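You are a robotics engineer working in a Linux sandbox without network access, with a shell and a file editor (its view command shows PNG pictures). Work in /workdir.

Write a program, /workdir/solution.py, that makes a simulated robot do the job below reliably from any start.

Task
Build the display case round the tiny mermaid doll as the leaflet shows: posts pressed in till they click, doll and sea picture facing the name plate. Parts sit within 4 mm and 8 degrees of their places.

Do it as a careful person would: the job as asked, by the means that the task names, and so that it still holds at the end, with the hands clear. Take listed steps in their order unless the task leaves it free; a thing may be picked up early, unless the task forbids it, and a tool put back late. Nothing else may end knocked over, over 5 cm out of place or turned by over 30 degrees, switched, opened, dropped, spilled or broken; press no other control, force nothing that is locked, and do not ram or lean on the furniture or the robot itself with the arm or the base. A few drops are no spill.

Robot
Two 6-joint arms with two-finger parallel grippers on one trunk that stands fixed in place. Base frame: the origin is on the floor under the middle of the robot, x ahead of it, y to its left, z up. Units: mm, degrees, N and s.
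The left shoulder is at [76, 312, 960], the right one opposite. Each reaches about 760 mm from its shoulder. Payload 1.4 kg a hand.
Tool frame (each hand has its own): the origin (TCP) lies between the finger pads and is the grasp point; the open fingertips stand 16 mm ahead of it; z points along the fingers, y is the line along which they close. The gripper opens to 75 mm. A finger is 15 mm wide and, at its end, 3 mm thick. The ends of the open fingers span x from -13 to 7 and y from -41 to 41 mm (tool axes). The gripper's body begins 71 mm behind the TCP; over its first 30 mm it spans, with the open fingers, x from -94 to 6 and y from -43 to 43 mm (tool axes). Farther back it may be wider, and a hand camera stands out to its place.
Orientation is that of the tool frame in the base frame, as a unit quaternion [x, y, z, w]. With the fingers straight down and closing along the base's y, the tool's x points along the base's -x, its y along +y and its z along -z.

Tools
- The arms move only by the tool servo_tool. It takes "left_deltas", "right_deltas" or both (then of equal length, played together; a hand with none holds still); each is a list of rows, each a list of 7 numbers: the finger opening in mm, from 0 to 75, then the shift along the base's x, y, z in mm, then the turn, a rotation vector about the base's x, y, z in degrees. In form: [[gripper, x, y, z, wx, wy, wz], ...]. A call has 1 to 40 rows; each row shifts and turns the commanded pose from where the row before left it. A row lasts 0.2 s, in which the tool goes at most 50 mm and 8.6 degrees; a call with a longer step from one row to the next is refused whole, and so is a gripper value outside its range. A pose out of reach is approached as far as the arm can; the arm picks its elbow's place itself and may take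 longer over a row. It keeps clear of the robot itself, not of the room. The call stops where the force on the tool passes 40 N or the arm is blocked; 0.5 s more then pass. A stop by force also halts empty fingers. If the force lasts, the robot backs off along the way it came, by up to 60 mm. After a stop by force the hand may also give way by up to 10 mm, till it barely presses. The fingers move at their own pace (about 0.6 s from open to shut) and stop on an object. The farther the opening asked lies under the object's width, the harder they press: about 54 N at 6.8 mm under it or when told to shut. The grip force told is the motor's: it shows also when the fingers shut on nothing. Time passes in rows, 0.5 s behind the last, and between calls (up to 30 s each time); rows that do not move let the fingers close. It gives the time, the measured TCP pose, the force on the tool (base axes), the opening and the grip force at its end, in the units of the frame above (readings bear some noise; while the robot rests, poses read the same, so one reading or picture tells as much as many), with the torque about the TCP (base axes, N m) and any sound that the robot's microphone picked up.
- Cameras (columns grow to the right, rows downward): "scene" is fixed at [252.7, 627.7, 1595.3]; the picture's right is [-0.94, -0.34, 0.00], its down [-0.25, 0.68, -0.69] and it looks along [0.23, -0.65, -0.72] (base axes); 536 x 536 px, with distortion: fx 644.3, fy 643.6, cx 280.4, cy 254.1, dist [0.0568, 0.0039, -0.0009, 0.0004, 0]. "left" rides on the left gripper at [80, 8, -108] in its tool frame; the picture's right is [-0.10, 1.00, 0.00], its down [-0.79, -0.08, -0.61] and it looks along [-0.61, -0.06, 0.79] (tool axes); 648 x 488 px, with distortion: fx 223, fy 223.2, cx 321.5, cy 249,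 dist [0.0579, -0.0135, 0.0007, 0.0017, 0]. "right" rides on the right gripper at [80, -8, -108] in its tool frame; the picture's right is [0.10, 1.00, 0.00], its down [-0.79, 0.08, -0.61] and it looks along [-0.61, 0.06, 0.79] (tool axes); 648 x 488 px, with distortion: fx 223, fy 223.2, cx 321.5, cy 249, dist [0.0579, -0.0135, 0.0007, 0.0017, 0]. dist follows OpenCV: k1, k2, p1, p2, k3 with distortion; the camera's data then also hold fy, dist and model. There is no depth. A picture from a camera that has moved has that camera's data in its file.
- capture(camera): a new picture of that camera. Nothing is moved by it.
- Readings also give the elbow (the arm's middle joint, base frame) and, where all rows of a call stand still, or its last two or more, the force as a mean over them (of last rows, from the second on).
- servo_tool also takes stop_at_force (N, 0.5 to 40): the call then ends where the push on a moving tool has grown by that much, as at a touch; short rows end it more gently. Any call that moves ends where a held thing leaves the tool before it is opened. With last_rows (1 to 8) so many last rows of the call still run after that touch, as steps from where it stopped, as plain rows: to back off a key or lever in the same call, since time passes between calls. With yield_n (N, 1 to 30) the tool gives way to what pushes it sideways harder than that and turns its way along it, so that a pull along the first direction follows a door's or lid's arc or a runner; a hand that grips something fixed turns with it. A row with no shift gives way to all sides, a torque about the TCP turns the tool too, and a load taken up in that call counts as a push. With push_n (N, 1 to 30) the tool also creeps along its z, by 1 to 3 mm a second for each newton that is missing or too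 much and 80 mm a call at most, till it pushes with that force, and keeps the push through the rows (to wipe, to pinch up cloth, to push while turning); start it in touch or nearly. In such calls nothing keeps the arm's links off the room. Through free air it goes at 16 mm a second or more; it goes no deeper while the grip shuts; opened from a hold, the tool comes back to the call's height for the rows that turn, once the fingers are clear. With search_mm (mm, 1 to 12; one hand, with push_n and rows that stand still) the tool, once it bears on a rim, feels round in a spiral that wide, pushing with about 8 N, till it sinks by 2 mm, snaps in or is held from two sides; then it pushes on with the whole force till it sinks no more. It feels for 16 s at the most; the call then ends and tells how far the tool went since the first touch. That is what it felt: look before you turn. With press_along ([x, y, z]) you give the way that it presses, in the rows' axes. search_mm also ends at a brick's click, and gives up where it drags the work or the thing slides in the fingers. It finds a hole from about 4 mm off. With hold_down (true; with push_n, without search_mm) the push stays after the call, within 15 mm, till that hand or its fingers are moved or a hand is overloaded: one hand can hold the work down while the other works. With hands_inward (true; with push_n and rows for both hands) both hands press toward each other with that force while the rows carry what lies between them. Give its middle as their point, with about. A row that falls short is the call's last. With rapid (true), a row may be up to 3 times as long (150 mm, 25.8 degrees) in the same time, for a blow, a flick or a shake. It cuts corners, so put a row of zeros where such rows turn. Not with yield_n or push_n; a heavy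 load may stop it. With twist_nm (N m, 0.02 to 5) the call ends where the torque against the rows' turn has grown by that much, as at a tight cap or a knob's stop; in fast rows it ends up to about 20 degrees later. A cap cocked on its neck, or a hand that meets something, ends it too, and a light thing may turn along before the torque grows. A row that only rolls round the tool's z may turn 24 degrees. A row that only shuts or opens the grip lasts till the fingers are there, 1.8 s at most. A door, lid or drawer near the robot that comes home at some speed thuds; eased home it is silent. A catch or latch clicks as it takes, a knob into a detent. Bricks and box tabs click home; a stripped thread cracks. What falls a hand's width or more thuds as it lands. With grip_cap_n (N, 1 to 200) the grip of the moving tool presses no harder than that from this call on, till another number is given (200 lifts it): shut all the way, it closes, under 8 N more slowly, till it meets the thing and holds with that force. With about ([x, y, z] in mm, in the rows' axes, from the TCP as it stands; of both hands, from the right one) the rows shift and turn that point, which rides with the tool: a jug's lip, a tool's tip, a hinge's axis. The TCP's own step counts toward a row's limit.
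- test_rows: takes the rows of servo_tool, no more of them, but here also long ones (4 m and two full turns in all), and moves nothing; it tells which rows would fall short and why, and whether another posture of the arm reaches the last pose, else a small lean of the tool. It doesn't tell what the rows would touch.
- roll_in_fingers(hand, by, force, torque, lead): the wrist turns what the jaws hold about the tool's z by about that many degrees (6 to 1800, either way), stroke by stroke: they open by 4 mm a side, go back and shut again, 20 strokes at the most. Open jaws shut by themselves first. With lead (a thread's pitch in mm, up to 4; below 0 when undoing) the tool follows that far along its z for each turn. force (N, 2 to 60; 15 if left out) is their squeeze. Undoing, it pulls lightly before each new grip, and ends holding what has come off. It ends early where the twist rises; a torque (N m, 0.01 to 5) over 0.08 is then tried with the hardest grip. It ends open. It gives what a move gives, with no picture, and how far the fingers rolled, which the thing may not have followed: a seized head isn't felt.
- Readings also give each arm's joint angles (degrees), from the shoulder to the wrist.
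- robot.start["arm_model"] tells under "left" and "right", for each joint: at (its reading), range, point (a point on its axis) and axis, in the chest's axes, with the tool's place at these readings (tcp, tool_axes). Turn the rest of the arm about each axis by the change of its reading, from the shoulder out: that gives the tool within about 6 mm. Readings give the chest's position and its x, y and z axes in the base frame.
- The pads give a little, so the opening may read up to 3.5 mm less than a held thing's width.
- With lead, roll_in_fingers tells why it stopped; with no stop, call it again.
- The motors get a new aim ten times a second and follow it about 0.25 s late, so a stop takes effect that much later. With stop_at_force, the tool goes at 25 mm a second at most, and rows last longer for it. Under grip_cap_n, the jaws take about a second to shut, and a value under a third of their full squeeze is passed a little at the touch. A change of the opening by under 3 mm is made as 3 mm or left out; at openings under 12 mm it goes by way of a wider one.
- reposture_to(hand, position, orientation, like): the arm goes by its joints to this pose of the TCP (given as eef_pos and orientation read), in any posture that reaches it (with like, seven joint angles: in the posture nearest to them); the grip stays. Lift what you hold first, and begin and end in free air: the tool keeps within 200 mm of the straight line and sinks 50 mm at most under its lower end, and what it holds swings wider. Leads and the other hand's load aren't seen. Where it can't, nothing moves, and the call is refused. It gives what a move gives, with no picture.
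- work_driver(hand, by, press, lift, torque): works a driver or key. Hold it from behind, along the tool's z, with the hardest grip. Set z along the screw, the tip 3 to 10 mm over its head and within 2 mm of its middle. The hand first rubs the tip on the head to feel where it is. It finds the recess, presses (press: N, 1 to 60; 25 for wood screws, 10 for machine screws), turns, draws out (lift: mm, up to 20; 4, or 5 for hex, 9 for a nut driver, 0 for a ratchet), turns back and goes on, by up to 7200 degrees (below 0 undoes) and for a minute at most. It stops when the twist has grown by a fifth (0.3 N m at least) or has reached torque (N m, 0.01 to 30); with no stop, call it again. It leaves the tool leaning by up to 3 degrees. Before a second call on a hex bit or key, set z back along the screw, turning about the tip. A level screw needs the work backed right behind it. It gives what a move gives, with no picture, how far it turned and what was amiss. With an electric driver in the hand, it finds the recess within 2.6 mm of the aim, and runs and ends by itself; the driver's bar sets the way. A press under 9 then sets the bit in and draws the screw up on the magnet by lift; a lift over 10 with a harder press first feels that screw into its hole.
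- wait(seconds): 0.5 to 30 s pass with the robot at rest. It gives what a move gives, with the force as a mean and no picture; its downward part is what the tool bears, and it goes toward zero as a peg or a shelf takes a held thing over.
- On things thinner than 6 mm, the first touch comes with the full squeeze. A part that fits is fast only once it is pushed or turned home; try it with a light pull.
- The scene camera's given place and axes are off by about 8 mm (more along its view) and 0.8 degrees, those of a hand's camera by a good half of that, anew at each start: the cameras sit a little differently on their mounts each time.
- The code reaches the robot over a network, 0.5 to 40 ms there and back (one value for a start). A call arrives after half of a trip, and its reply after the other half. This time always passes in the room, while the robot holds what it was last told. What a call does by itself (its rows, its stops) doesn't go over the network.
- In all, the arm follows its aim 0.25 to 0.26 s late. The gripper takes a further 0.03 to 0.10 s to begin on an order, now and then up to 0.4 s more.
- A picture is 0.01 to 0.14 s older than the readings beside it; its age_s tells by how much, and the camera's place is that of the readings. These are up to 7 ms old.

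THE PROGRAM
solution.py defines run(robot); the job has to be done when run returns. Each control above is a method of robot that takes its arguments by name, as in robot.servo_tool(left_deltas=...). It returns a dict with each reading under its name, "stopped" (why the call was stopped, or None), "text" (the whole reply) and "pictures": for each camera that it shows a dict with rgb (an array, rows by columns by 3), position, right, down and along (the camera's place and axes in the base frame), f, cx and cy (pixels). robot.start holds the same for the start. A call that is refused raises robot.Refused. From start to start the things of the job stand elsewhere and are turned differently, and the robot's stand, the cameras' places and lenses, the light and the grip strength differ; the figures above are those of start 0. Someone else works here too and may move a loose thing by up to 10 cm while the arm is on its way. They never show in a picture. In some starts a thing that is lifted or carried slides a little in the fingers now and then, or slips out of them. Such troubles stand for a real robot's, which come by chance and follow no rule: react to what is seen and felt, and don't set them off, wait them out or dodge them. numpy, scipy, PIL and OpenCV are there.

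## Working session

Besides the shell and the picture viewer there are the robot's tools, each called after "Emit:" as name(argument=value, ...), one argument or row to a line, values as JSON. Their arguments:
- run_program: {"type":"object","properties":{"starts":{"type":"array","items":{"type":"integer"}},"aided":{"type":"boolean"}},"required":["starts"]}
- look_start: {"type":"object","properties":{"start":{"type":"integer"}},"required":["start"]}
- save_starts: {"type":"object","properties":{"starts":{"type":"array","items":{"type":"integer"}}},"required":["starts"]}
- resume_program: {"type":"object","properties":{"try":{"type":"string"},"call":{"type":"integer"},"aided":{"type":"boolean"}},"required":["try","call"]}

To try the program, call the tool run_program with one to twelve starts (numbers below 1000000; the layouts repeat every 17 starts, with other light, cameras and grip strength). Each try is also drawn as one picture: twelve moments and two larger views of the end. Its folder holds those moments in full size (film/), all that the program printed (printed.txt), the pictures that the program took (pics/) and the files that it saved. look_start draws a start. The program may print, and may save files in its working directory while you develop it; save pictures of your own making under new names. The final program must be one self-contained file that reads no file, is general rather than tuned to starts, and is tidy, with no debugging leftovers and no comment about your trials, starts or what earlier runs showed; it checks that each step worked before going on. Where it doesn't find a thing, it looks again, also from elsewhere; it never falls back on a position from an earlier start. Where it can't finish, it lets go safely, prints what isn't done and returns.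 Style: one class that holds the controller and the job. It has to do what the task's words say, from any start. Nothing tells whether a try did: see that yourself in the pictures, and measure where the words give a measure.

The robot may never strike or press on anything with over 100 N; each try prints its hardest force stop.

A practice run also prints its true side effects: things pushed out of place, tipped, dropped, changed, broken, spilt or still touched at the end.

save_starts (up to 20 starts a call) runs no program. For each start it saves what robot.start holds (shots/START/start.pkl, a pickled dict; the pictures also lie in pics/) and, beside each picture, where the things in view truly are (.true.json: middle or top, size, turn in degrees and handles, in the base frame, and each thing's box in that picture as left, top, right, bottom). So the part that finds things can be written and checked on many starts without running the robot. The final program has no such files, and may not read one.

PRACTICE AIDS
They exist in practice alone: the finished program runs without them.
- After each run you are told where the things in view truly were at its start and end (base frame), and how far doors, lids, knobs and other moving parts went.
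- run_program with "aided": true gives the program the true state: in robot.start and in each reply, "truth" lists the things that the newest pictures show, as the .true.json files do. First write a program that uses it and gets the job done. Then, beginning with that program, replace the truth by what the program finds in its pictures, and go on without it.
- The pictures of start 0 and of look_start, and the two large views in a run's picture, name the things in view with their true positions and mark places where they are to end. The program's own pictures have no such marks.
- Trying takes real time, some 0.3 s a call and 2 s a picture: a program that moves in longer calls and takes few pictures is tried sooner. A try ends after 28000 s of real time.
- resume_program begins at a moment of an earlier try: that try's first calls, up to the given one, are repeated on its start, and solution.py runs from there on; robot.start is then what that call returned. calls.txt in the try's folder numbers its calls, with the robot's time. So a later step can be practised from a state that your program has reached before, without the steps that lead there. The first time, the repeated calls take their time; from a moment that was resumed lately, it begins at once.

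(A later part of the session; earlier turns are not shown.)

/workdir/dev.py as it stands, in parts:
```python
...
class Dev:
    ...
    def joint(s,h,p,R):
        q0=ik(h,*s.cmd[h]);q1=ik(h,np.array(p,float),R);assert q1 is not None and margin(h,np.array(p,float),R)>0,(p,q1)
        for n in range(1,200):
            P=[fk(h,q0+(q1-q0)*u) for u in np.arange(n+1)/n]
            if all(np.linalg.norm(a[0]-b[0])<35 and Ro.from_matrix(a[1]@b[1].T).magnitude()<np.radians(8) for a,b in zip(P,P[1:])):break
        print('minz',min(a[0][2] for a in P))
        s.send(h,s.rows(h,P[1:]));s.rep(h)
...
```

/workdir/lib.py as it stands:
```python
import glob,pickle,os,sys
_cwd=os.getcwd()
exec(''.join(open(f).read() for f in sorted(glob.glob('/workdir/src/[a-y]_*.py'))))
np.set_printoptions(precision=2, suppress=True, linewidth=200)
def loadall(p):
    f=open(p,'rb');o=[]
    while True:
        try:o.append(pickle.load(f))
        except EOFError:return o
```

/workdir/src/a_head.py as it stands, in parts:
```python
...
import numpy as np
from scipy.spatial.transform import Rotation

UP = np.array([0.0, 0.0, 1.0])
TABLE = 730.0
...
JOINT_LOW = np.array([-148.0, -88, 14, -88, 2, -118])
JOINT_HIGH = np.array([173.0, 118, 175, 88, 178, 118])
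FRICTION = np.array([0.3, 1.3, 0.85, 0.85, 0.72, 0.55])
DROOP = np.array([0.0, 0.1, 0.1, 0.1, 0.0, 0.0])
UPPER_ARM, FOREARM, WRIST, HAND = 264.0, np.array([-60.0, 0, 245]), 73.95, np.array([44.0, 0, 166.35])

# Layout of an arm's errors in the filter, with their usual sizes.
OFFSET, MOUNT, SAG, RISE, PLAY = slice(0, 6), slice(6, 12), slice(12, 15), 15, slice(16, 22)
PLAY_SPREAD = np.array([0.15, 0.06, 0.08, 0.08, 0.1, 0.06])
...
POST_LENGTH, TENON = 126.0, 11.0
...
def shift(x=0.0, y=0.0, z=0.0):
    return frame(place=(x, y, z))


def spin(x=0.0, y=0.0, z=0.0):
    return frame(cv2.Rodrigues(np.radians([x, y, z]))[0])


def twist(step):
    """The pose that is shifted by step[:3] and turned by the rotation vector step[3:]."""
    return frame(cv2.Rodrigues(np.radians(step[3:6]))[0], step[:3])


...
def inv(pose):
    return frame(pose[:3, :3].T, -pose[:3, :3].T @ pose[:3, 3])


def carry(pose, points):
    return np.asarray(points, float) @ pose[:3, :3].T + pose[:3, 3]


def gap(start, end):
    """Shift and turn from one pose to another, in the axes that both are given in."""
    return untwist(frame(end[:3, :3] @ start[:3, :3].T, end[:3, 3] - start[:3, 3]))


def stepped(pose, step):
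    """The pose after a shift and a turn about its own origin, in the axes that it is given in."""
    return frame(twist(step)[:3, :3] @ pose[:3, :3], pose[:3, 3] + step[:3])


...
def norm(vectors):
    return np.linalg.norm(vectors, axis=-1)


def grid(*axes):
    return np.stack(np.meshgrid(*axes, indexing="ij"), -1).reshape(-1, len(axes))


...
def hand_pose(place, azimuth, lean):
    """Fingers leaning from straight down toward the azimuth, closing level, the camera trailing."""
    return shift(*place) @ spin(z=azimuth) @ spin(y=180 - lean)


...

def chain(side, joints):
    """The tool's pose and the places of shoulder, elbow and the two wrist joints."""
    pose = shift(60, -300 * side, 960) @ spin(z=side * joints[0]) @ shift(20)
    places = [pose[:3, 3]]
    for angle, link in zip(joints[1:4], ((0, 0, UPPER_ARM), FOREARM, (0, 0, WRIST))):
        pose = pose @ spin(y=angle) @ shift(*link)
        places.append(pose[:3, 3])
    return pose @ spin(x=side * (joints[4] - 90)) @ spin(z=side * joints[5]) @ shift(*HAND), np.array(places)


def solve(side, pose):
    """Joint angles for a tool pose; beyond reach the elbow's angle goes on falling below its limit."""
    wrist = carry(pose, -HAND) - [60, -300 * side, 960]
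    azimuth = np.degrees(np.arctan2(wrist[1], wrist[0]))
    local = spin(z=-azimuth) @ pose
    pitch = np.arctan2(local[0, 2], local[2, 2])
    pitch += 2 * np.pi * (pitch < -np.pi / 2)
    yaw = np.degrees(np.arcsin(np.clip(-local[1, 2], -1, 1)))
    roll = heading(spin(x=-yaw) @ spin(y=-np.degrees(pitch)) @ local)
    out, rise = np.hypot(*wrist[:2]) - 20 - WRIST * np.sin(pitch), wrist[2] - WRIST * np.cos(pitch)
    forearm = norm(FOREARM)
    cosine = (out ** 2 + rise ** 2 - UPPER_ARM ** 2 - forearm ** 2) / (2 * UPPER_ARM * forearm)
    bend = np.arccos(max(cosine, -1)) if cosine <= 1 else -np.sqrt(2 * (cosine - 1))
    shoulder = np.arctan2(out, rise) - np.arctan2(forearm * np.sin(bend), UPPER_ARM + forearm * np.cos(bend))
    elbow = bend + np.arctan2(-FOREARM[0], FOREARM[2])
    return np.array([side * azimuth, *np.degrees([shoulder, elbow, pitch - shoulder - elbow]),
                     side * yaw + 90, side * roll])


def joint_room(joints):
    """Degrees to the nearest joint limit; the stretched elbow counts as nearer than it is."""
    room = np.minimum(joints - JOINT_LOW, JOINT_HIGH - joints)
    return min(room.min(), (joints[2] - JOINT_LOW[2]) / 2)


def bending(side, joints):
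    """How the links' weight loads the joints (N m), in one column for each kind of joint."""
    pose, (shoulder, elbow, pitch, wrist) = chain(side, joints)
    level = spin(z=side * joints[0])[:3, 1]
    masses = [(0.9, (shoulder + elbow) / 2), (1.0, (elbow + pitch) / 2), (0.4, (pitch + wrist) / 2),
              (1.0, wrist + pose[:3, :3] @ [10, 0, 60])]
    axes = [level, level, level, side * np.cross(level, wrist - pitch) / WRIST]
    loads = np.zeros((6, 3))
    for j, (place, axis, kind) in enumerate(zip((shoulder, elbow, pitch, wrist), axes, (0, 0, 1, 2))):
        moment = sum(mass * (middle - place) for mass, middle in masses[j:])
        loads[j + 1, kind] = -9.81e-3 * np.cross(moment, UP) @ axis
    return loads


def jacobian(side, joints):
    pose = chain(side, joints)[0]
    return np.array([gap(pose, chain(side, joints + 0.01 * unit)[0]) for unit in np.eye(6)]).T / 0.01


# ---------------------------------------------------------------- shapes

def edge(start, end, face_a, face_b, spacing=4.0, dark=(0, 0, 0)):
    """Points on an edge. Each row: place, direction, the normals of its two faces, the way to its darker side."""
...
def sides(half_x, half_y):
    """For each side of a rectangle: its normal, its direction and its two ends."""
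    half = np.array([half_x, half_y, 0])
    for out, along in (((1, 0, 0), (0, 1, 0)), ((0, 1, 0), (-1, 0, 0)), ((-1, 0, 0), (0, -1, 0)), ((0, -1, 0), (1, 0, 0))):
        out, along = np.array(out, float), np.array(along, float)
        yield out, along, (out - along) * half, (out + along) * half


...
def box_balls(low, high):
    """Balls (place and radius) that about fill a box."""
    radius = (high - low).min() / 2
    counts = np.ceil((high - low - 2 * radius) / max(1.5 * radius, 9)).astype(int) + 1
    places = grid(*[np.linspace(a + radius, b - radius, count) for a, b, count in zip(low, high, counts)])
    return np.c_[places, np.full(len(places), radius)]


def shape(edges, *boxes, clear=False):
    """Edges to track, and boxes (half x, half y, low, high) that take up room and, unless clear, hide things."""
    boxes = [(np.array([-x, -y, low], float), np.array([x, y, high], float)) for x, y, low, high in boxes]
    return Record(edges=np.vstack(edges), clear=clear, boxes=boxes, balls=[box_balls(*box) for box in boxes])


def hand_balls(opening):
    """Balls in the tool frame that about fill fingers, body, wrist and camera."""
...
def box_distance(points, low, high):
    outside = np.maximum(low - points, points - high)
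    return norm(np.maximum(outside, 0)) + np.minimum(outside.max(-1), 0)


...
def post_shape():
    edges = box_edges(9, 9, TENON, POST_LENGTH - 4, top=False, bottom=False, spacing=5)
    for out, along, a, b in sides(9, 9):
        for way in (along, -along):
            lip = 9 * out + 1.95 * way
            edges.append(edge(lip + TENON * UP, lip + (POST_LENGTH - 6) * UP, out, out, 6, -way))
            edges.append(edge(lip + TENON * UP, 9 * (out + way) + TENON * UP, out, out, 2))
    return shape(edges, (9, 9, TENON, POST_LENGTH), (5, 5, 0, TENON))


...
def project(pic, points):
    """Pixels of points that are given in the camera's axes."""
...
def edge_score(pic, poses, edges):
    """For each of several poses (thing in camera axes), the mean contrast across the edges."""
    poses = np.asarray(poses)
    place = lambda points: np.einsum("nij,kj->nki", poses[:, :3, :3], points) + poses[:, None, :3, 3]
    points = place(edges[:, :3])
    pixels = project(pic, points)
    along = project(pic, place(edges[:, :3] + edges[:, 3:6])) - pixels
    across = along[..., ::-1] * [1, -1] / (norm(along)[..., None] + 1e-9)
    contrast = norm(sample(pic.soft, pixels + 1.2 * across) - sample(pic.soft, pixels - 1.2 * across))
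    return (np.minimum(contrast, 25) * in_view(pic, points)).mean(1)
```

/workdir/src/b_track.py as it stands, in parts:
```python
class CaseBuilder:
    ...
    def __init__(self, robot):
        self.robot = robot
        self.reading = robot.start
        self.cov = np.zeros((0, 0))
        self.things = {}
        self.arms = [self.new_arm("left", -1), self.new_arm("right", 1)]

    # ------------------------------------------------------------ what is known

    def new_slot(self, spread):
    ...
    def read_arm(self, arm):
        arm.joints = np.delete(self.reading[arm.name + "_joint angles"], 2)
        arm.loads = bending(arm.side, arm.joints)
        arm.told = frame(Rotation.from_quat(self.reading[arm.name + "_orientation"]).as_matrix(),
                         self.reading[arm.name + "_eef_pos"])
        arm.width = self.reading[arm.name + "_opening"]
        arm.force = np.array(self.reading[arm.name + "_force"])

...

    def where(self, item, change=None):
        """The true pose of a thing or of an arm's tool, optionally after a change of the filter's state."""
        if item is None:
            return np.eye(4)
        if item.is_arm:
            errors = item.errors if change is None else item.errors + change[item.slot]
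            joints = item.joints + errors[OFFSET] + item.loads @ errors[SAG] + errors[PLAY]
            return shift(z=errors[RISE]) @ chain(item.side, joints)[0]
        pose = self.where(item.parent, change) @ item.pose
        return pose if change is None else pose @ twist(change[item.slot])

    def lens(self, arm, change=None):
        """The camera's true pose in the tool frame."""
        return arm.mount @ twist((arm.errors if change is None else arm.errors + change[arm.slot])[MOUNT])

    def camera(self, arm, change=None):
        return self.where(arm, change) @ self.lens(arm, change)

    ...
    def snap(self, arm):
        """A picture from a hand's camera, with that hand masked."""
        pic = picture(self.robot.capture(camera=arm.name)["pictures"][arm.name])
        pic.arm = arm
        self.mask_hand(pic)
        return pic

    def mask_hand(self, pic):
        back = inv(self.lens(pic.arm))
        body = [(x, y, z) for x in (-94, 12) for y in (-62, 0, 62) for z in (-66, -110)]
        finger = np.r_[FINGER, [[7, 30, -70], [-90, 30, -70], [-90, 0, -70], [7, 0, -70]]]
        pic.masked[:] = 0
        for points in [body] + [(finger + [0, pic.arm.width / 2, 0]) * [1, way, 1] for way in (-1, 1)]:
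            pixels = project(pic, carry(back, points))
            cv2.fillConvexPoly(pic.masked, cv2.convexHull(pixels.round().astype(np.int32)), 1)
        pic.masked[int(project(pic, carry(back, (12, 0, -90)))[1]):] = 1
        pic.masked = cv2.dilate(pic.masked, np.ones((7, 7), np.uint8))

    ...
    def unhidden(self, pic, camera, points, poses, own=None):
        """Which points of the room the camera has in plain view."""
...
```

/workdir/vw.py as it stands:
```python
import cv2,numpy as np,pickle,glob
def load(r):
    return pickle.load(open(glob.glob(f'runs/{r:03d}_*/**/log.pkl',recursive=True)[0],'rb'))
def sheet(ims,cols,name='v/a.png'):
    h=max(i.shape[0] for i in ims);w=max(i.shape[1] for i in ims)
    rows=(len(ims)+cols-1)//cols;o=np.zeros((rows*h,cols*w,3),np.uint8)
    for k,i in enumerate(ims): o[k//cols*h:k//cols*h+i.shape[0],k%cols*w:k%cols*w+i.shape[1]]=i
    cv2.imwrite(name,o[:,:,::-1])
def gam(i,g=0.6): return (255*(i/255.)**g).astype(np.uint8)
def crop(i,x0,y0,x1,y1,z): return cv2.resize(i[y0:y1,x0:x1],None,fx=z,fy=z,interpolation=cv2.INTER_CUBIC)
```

```bash
cd /workdir && cat runs/009_start0/log.txt | grep -v track | cut -c1-250
```

```text
   #2 t=52.4 r n=3  p=[477.5 -49.7 858.9] lag=[-0.8 -1.5 -8.3 -0.8  0.1  0. ] F=[-1.6 -0.4  1.9] w=17.3 
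   #3 t=53.5 r n=3  p=[476.5 -48.9 856.7] lag=[ -6.7  -4.3 -14.9  -1.1   2.    0.1] F=[-2.2  0.1  3. ] w=17.3 
F 2 kin tip [ 0.63 -0.97 -2.73 -0.22 -0.12  0.01] tcp [-0.61 -0.32 -2.73 -0.08  0.24  0.01] [-0.06, 0.09, -0.01] lagq [ 0.01  1.24  0.87  0.17 -0.37 -0.03]
tip [ 0.6  -0.25 -1.82 -0.16 -0.11  0.14] rel [  62.12   -0.44   87.63  107.91 -106.81  -34.3 ] [-0.04 -0.04 -0.06 -0.01  0.05 -0.09] [([475.0, -47.0, 813.0], -98.0, 0, [750.0, 876.0])]
   #6 t=55.2 r n=3  p=[477.2 -49.1 848.4] lag=[-17.6  -9.3 -21.4  -2.3   4.4   0.5] F=[1.  0.1 4.6] w=17.3 
F 5 kin tip [  1.16  -1.22 -10.96  -0.7   -0.36   0.14] tcp [  0.01  -0.52 -11.04  -0.26   0.69   0.03] [0.0, -0.07, -0.01] lagq [ 0.11  1.25  1.58  2.   -0.84 -0.04]
tip [ 0.56 -0.32 -9.58 -0.45 -0.37  0.21] rel [  62.15   -0.42   87.49  107.82 -106.86  -34.29] [ 0.05 -0.06 -0.16 -0.01  0.23 -0.09] [([476.0, -46.0, 805.0], -98.0, 1, [742.0, 868.0])]
   #9 t=56.9 r n=3  p=[476.8 -48.3 848. ] lag=[-28.  -15.8 -40.5  -3.6   7.    0.6] F=[ 1.2  1.7 10.7] w=17.3 
F 8 kin tip [  0.7   -1.57 -11.29  -0.6   -0.48   0.3 ] tcp [ -0.36   0.21 -11.47  -0.39   0.58   0.11] [-0.04, 0.19, 0.07] lagq [ 0.    2.79  2.97  2.   -1.5  -0.05]
tip [ 0.49 -0.26 -9.81 -0.4  -0.34  0.27] rel [  62.2    -0.39   87.57  107.74 -106.91  -34.26] [-0.03 -0.19 -0.16 -0.02  0.27 -0.08] [([476.0, -46.0, 805.0], -98.0, 1, [742.0, 868.0])]
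   #12 t=58.5 r n=3  p=[476.2 -48.4 847.4] lag=[-41.9 -23.6 -54.3  -5.4  10.7   0.7] F=[ 0.7  2.  15.2] w=17.3 heard: snap 
F 12 kin tip [  0.48  -2.33 -11.98  -0.72  -0.26   0.49] tcp [ -0.93   0.11 -12.07  -0.17   0.66   0.23] [0.06, 0.07, 0.02] lagq [ 0.    4.15  3.57  4.08 -2.18  0.04]
tip [  0.32  -0.33 -10.83  -0.31  -0.16   0.32] rel [  62.12   -0.15   87.64  107.73 -106.9   -34.07] [-0.03 -0.21 -0.17 -0.06  0.45  0.03] [([476.0, -46.0, 804.0], -98.0, 0, [741.0, 867.0])]
   #15 t=60.1 r n=3  p=[475.4 -49.9 846.2] lag=[-56.  -31.4 -68.4  -7.1  14.3   1. ] F=[-1.  -0.4 18.4] w=17.3 
F 16 kin tip [  2.41  -2.72 -13.19  -0.64  -0.44   0.34] tcp [ -1.7   -1.39 -13.27  -0.48   0.69   0.04] [0.02, 0.03, -0.04] lagq [-0.    5.58  4.27  5.7  -3.06  0.03]
tip [  1.08   0.16 -13.84   0.09  -0.51   0.47] rel [  62.14   -0.09   87.64  107.7  -106.91  -34.03] [ 0.18 -0.01  0.06 -0.87  0.99 -0.16] [([475.0, -46.0, 804.0], -98.0, 0, [741.0, 867.0])]
   #18 t=62.0 r n=3  p=[474.  -49.  842.8] lag=[-69.7 -39.1 -81.6  -8.6  17.4   1. ] F=[ 0.1 -1.3 21.7] w=17.3 
F 20 kin tip [  2.04  -4.1  -16.61  -0.56  -0.59   0.7 ] tcp [ -3.1   -0.48 -16.68  -0.67   0.64   0.37] [-0.04, 0.06, 0.03] lagq [-0.1   7.17  4.95  6.96 -3.84  0.02]
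tip [  0.54   0.13 -14.86   0.24  -0.12   0.73] rel [  61.59    0.     88.07  107.88 -107.12  -33.67] [-0.07 -0.14 -0.   -1.34  0.58 -0.34] [([475.0, -46.0, 804.0], -98.0, 0, [741.0, 867.0])]
   #21 t=64.0 r n=3  p=[473.2 -50.  838.9] lag=[-84.2 -48.5 -89.4  -9.9  20.9   1. ] F=[-0.4  0.3 24.4] w=17.3 
F 24 kin tip [  3.53  -4.71 -20.51  -0.56  -0.83   0.86] tcp [ -3.93  -1.42 -20.54  -0.9    1.03   0.49] [-0.05, 0.05, 0.02] lagq [-0.19  8.2   5.73  8.68 -4.72  0.  ]
tip [  3.72   1.34 -21.94   1.87  -0.63   0.88] rel [  57.31    0.26   91.48  109.43 -108.68  -31.39] [-0.23  0.11 -0.03 -0.96  0.35 -0.39] [([475.0, -46.0, 804.0], -98.0, 0, [741.0, 867.0])]
   #24 t=66.3 r n=3  p=[476.4 -49.3 846.1] lag=[-107.8  -60.6 -115.5  -12.3   26.2    1.3] F=[1.1 1.3 5.9] w=17.3 stops so far: 1 stopped in row 3 (right hand): the arm was blocked; the commanded pose is now the measured one stopped in row 3 (right h
F 28 kin tip [  0.5    4.81 -13.75   2.56   0.1    0.62] tcp [ -0.76  -0.73 -13.39  -0.21   0.35   0.21] [-0.15, 0.17, -0.08] lagq [ 0.03 -0.02  0.02 -0.    0.05  0.02]
tip [  0.26  -0.23 -11.41  -0.14   0.03   0.53] rel [  62.43   -0.04   87.95  107.48 -106.93  -34.05] [-0.09 -0.21 -0.1  -0.05  0.34 -0.13] [([475.0, -46.0, 804.0], -98.0, 0, [741.0, 867.0])]
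```

```bash
cd /workdir
python3 - <<'E'
s=open('/workdir/src/a_head.py').read()
s=s.replace('''DROOP = np.array([0.0, 0.1, 0.1, 0.1, 0.0, 0.0])
''','''DROOP = np.array([0.0, 0.1, 0.1, 0.1, 0.0, 0.0])
STIFFNESS = np.array([1.4, 1.4, 1.4, 0.175, 0.175, 0.175])  # N m for a degree
LEVER = np.array([8.0, 6.0, 5.0, 4.0, 4.0, 2.5])  # about how far the hand goes for a degree
''')
s=s.replace('''def twist(step):''','''def hinge(axis, angles):
    """Turns about one axis, for an array of angles."""
    poses = np.zeros(np.shape(angles) + (4, 4))
    i, j = (axis + 1) % 3, (axis + 2) % 3
    poses[..., axis, axis] = poses[..., 3, 3] = 1
    poses[..., i, i] = poses[..., j, j] = np.cos(np.radians(angles))
    poses[..., j, i] = np.sin(np.radians(angles))
    poses[..., i, j] = -poses[..., j, i]
    return poses


def twist(step):''')
s=s.replace('''    return np.asarray(points, float) @ pose[:3, :3].T + pose[:3, 3]
''','''    return np.asarray(points, float) @ pose[:3, :3].T + pose[:3, 3]


def carry_by_each(poses, points):
    return points @ poses[:, :3, :3].transpose(0, 2, 1) + poses[:, None, :3, 3]
''')
a=s.index('def chain(');b=s.index('def solve(')
s=s[:a]+'''def chain(side, joints):
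    """The tool's pose and the places of shoulder, elbow and the two wrist joints (for one posture or many)."""
    angles = np.transpose(joints)
    pose = shift(60, -300 * side, 960) @ hinge(2, side * angles[0]) @ shift(20)
    places = [pose[..., :3, 3]]
    for angle, link in zip(angles[1:4], ((0, 0, UPPER_ARM), FOREARM, (0, 0, WRIST))):
        pose = pose @ hinge(1, angle) @ shift(*link)
        places.append(pose[..., :3, 3])
    return pose @ hinge(0, side * (angles[4] - 90)) @ hinge(2, side * angles[5]) @ shift(*HAND), np.array(places)


'''+s[b:]
a=s.index('def joint_room(');b=s.index('def bending(')
s=s[:a]+'''def joint_room(joints):
    """Degrees to the nearest joint limit; the stretched elbow counts as nearer than it is."""
    return np.minimum((joints - JOINT_LOW) * [1, 1, 0.5, 1, 1, 1], JOINT_HIGH - joints).min(-1)


def between(start, end, pace):
    """Postures on a straight line in joint space, about so many mm apart, the start left out."""
    count = int(norm((end - start) * LEVER) / pace) + 1
    return np.linspace(start, end, count + 1)[1:]


'''+s[b:]
s=s.replace('''    place = lambda points: np.einsum("nij,kj->nki", poses[:, :3, :3], points) + poses[:, None, :3, 3]
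    points = place(edges[:, :3])
''','''    points = carry_by_each(poses, edges[:, :3])
''').replace("project(pic, place(edges[:, :3] + edges[:, 3:6])) - pixels\n    across = along[...","project(pic, carry_by_each(poses, edges[:, :3] + edges[:, 3:6])) - pixels\n    across = along[...")
s=s.replace("balls=[box_balls(*box) for box in boxes])","balls=np.vstack([box_balls(*box) for box in boxes] or [[]]))")
s=s.replace('''    return shape(edges, (9, 9, TENON, POST_LENGTH), (5, 5, 0, TENON))''','''    for out, along, a, b in sides(4.8, 4.8):
        edges += [edge(b + UP, b + TENON * UP, out, along, 2.5), edge(a + 0.2 * UP, b + 0.2 * UP, out, out, 2)]
    return shape(edges, (9, 9, TENON, POST_LENGTH), (4.8, 4.8, 0.2, TENON))''')
open('/workdir/src/a_head.py','w').write(s)

s=open('/workdir/src/b_track.py').read()
s=s.replace('''        if item.is_arm:
            errors = item.errors if change is None else item.errors + change[item.slot]
            joints = item.joints + errors[OFFSET] + item.loads @ errors[SAG] + errors[PLAY]
            return shift(z=errors[RISE]) @ chain(item.side, joints)[0]
''','''        if item.is_arm:
            errors = item.errors if change is None else item.errors + change[item.slot]
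            return shift(z=errors[RISE]) @ chain(item.side, self.posture(item, errors))[0]
''')
s=s.replace('''    def where(self, item''','''    def posture(self, arm, errors=None):
        """The arm's true joint angles."""
        errors = arm.errors if errors is None else errors
        return arm.joints + errors[OFFSET] + arm.loads @ errors[SAG] + errors[PLAY]

    def where(self, item''')
s=s.replace('''        pic.arm = arm
        self.mask_hand(pic)''','''        pic.arm = arm
        arm.view = Record(**{**vars(pic), "rgb": None, "soft": None})
        self.mask_hand(pic)''')
s=s.replace("pic.masked = cv2.dilate(pic.masked, np.ones((7, 7), np.uint8))","pic.masked[:] = cv2.dilate(pic.masked, np.ones((7, 7), np.uint8))")
open('/workdir/src/b_track.py','w').write(s)
E
cat > src/c_move.py <<'E'

    # ------------------------------------------------------------ moving

    def command(self, arm, rows, **options):
        """Plays rows on one arm and takes in the readings. Gives why it stopped early, or None."""
        before = [a.joints for a in self.arms]
        for first in range(0, len(rows), 40):
            self.reading = self.robot.servo_tool(**{arm.name + "_deltas": rows[first:first + 40]}, **options)
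            self.clicked |= any(word in self.reading["text"].partition("heard")[2] for word in ("snap", "click"))
            if self.reading["stopped"]:
                break
        for a, joints in zip(self.arms, before):
            self.read_arm(a)
            kept = np.exp(-np.abs(a.joints - joints) / 0.3 - 0.1 * (a is arm))
            slot = a.slot[PLAY]
            a.errors[PLAY] *= kept
            self.cov[slot] *= kept[:, None]
            self.cov[:, slot] *= kept
            self.cov[slot, slot] += (1 - kept ** 2) * PLAY_SPREAD ** 2
        return self.reading["stopped"]

    def play(self, arm, aims, rest=1, **options):
        """Leads the motors' aim through joint readings, a row for each, and then rests for some rows."""
        rows = []
        for aim in [chain(arm.side, np.clip(joints, JOINT_LOW + 1, JOINT_HIGH - 1))[0] for joints in aims]:
            step = gap(arm.aim, aim)
            count = int(max(norm(step[:3]) / 48, norm(step[3:]) / 8.4)) + 1
            rows += [[float(arm.opening), *map(float, step / count)]] * count
            arm.aim = aim
        stopped = self.command(arm, rows + [[float(arm.opening)] + [0.0] * 6] * rest, **options)
        if stopped:
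            arm.aim = arm.told
        return stopped

    def reach(self, arm, pose):
        """The true joint angles that put the tool at a pose."""
        return solve(arm.side, shift(z=-arm.errors[RISE]) @ pose)

    def readings_at(self, arm, posture):
        return posture - arm.errors[OFFSET] - bending(arm.side, posture) @ arm.errors[SAG]

    def lead(self, arm):
        """How far the motors aim ahead of the joints."""
        return solve(arm.side, arm.aim) - arm.joints + DROOP

    def follow(self, arm, postures, rest=2, **options):
        """Goes through postures, aiming ahead of each by the friction of the joints that move."""
        lead, aims, last = np.clip(self.lead(arm), -FRICTION, FRICTION), [], arm.joints
        for posture in postures:
            joints = self.readings_at(arm, posture)
            share = np.clip(np.abs(joints - last) / 0.3, 0, 1)
            lead = lead + share * (0.9 * FRICTION * np.sign(joints - last) - lead)
            aims.append(joints + lead - DROOP)
            last = joints
        return self.play(arm, aims, rest, **options)

    def line(self, arm, start, end, pace):
        """Postures along a straight line of poses, so many mm apart at most, the start left out."""
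        step = gap(start, end)
        count = int(max(norm(step[:3]), 4 * norm(step[3:])) / pace) + 1
        return np.array([self.reach(arm, stepped(start, step * k / count)) for k in range(1, count + 1)])

    def glide(self, arm, pose, pace=15.0, **options):
        return self.follow(arm, self.line(arm, self.where(arm), pose, pace), **options)

    def settle(self, arm, pose, point=(0, 0, 0), within=(1, 1, 1), tries=8):
        """Nudges the joints through their friction till a point of the tool frame is where the pose has it."""
        within = np.r_[within, 0.8, 0.8, 0.8]
        spot = shift(*point)
        for _ in range(tries):
            miss = gap(self.where(arm) @ spot, pose @ spot) / within
            if np.abs(miss).max() < 1:
                return True
            ways = jacobian(arm.side, arm.joints, spot) / within[:, None]
            step = np.linalg.solve(ways.T @ ways + 0.6 * np.eye(6), ways.T @ miss)
            lead, way = self.lead(arm), np.sign(step) * (np.abs(step) > 0.06)
            lead = np.where(way == 0, lead, way * np.maximum(way * lead, 0.65 * FRICTION))
            self.play(arm, [arm.joints + 0.85 * step + lead - DROOP])
        return np.abs(gap(self.where(arm) @ spot, pose @ spot) / within).max() < 1

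    def press(self, arm, pose, force):
        """Pushes straight down at a pose. Each motor aims ahead by its share of the load, so the soft wrist keeps its line."""
        posture = self.reach(arm, pose)
        ways = jacobian(arm.side, posture)
        sinking = np.clip(np.linalg.solve(ways, np.r_[-UP, 0, 0, 0]) / 0.05, -1, 1)
        lead = -force * np.degrees(ways[2]) / 1000 / STIFFNESS + 0.6 * FRICTION * sinking * (force > 0)
        return self.play(arm, np.linspace(solve(arm.side, arm.aim), self.readings_at(arm, posture) + lead - DROOP, 3)[1:])

    def set_fingers(self, arm, opening, **options):
        arm.opening = opening
        self.play(arm, [], **options)
E
python3 - <<'E'
s=open('/workdir/src/a_head.py').read()
a=s.index('def jacobian(');b=s.index('# ---------------------------------------------------------------- shapes')
s=s[:a]+'''def jacobian(side, joints, spot=np.eye(4)):
    """Shift and turn of a frame on the tool for a degree of each joint."""
    pose = chain(side, joints)[0] @ spot
    return np.array([gap(pose, moved @ spot) for moved in chain(side, joints + 0.01 * np.eye(6))[0]]).T / 0.01


'''+s[b:]
open('/workdir/src/a_head.py','w').write(s)
s=open('/workdir/src/b_track.py').read()
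s=s.replace("        self.things = {}\n","        self.things = {}\n        self.walls = []\n        self.clicked = False\n        self.random = np.random.default_rng(1)\n")
open('/workdir/src/b_track.py','w').write(s)
E
cat > src/d_plan.py <<'E'

    # ------------------------------------------------------------ keeping clear

    def body(self, arm, postures, opening, load=None):
        """Middles and radii of balls that fill an arm in each posture, with a load (its shape and pose in the tool)."""
        poses, places = chain(arm.side, np.array(postures))
        balls = hand_balls(opening)
        if load:
            balls = np.r_[balls, np.c_[carry(load[1], load[0].balls[:, :3]), load[0].balls[:, 3]]]
        links = np.concatenate([np.linspace(a, b, 5) for a, b in zip(places[:2], places[1:])]).transpose(1, 0, 2)
        return (np.concatenate([links, carry_by_each(poses, balls[:, :3])], 1) + arm.errors[RISE] * UP,
                np.r_[[46] * links.shape[1], balls[:, 3]])

    def load(self, arm):
        return arm.held and (arm.held.shape, arm.held.pose)

    def surroundings(self, arm, skip=(), with_arm=True):
        """What an arm has to keep clear of: the things that stand about, but those named, and the other arm."""
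        things = [thing for thing in self.things.values() if not any(thing is a.held for a in self.arms)]
        other = self.other(arm)
        return Record(boxes=[(inv(self.where(t)), *box) for t in things if t.name not in skip for box in t.shape.boxes] + self.walls,
                      spots=np.array([self.where(thing)[:2, 3] for thing in things]).reshape(-1, 2),
                      arms=[self.body(other, [self.posture(other)], other.width, self.load(other))] * with_arm)

    def clearance(self, arm, postures, around, opening=None, load=None):
        """For each posture, the least distance to the surroundings. Away from the kit, unknown things may stand."""
        middles, radii = self.body(arm, postures, max(arm.width, arm.opening) if opening is None else opening, load)
        away = np.min(norm(middles[:, 9:, None, :2] - around.spots), -1, initial=1000)
        least = (middles[:, 9:, 2] - radii[9:] - TABLE - np.clip(away - 150, 0, 110)).min(1)
        for back, low, high in around.boxes:
            least = np.minimum(least, (box_distance(carry(back, middles[:, 7:]), low, high) - radii[7:]).min(1))
        for others, other_radii in around.arms:
            others, other_radii = others[:, other_radii > 3].reshape(-1, 3), np.tile(other_radii[other_radii > 3], len(others))
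            apart = cdist(middles.reshape(-1, 3), others) - other_radii
            least = np.minimum(least, (apart.min(1).reshape(len(middles), -1) - radii).min(1) - 15)
        return least

    def route(self, arm, end):
        """Postures that lead clear of everything to the given one, or None. Two random trees grow till they meet."""
        around, load, start = self.surroundings(arm), self.load(arm), self.posture(arm)
        ends = np.array([start, end])
        at_ends = self.clearance(arm, ends, around, load=load)

        def free(a, b, margin):
            postures = between(a, b, 14)
            need = np.minimum(margin, (at_ends - 2 + 0.1 * norm((postures[:, None] - ends) * LEVER)).min(1))
            upright = (chain(arm.side, postures)[0] @ load[1])[:, 2, 2].min() if load else 1
            return upright > min(0.85, *(chain(arm.side, ends)[0] @ load[1])[:, 2, 2] - 0.1 if load else [1, 1]) and \
                (self.clearance(arm, postures, around, load=load) > need).all()

        low = np.maximum(ends.min(0) - 35, JOINT_LOW + [6, 6, 12, 6, 6, 6] + arm.errors[OFFSET])
        high = np.minimum(ends.max(0) + 35, JOINT_HIGH - 6 + arm.errors[OFFSET])
        trees, corners = ([[start]], [[end]]), None
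        for turn in range(1500):
            margin = 22 - turn / 120
            own, others = trees[turn % 2], trees[1 - turn % 2]
            nearest = lambda tree, posture: min(tree, key=lambda branch: norm((branch[-1] - posture) * LEVER))
            branch = own[0]
            if turn:
                wish = self.random.uniform(low, high)
                branch = nearest(own, wish)
                step = between(branch[-1], wish, self.random.uniform(50, 200))[0]
                if not free(branch[-1], step, margin):
                    continue
                branch = branch + [step]
                own.append(branch)
            rest = nearest(others, branch[-1])
            if free(branch[-1], rest[-1], margin):
                corners = (branch + rest[::-1])[::1 - 2 * (turn % 2)]
                break
        if corners is None:
            return None
        path = np.vstack([start] + [between(a, b, 7) for a, b in zip(corners, corners[1:])])
        for _ in range(40 * (len(corners) > 2)):
            i, j = sorted(self.random.integers(-4, len(path) + 4, 2).clip(0, len(path) - 1))
            if j > i + 3 and free(path[i], path[j], margin):
                path = np.vstack([path[:i + 1], between(path[i], path[j], 7), path[j + 1:]])
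        time = np.cumsum(1 / np.clip(self.clearance(arm, path, around, load=load) / 7, 2, 6))
        return path[np.searchsorted(time, np.linspace(0, time[-1], int(time[-1]) + 2)[1:] - 1e-9)]

    def travel(self, arm, pose):
        """Takes the tool to a pose by a clear way, slowly where it is tight. Tells whether it got there."""
        for _ in range(2):
            path = self.route(arm, self.reach(arm, pose))
            if path is None:
                return False
            if not self.follow(arm, path):
                return True
        return False

    def room(self, arm, poses):
        """Degrees left to the joints' limits, at the worst of the poses."""
        return min(joint_room(self.reach(arm, pose) - arm.errors[OFFSET]) for pose in poses)

    def viewpoint(self, arm, points, poses, avoid, facing=None, own=None):
        """The best tool pose for a look at points in the room, or None.

        It keeps clear of the bodies to avoid; facing is a level direction along which the look is best.
        """
        middle, options = points.mean(0), []
        for bearing, rise, distance, aside in grid(np.arange(0, 360, 15), (20, 35, 50, 65), (190, 240, 300, 400), (-25, 0, 25)):
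            pose = hand_pose((0, 0, 0), bearing + aside, 72 - rise)
            sight = carry(spin(z=bearing) @ spin(y=rise), (1, 0, 0))
            pose[:3, 3] = middle - distance * sight - (pose @ arm.mount)[:3, 3]
            worth = (1 if facing is None else 0.15 + abs(sight @ facing)) / (distance + abs(aside))
            options.append((worth, pose))
        sight = norm(middle - self.camera(arm)[:3, 3]), middle - self.camera(arm)[:3, 3]
        options.append((1.3 * (1 if facing is None else 0.15 + abs(sight[1] @ facing) / sight[0]) / max(sight[0], 190), self.where(arm)))
        around, best = self.surroundings(arm, with_arm=False), (0, None)
        around.arms = avoid
        for worth, pose in sorted(options, key=lambda option: -option[0]):
            if worth < best[0]:
                break
            if self.room(arm, [pose]) > 8 and self.clearance(arm, [self.reach(arm, pose)], around, load=self.load(arm))[0] > 25:
                seen = self.unhidden(arm.view, pose @ self.lens(arm), points, poses, own).mean()
                best = max(best, (worth * seen ** 2, pose), key=lambda option: option[0])
        return best[1]
E
sed -i 's/^from scipy.spatial.transform import Rotation/from scipy.spatial.distance import cdist\nfrom scipy.spatial.transform import Rotation/' src/a_head.py
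python3 - <<'E'
import json
d=json.load(open('/workdir/shots/2/pics/000_scene.true.json'))['things']
for t in d:
    if 'leaf' in t['name']: print(t)
E
ls runs/003_start0/pics | head -50
```

```text
{'name': 'display case leaflet', 'centre': [716.0, 522.0, 863.0], 'size': [420.0, 193.0, 265.0], 'yaw': -57.0, 'tilt': 0, 'foot_top_z': [730.0, 995.0], 'box': [340, 120, 529, 338]}
000_left.json
000_left.png
000_right.json
000_right.png
000_scene.json
000_scene.png
001_left.json
001_left.png
002_right.json
002_right.png
003_scene.json
003_scene.png
006_right.json
006_right.png
009_right.json
009_right.png
013_right.json
013_right.png
016_right.json
016_right.png
019_right.json
019_right.png
023_right.json
023_right.png
026_right.json
026_right.png
029_right.json
029_right.png
033_right.json
033_right.png
036_right.json
036_right.png
040_right.json
040_right.png
043_right.json
043_right.png
047_left.json
047_left.png
050_left.json
050_left.png
054_left.json
054_left.png
057_left.json
057_left.png
061_left.json
061_left.png
064_left.json
064_left.png
068_left.json
068_left.png
```

```bash
cd /workdir && python3 - <<'E'
from vw import *
import glob
f=sorted(glob.glob('runs/003_start0/pics/*_[lr]*.png'))[4:]
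ims=[]
for x in f:
    i=gam(cv2.imread(x)[:,:,::-1],.7); i=cv2.resize(i,(400,301),interpolation=cv2.INTER_AREA); cv2.putText(i,x.split('/')[-1][:5],(5,290),0,.7,(255,255,0),2); ims.append(i)
sheet(ims,5)
E
```

```text
(no output)
```

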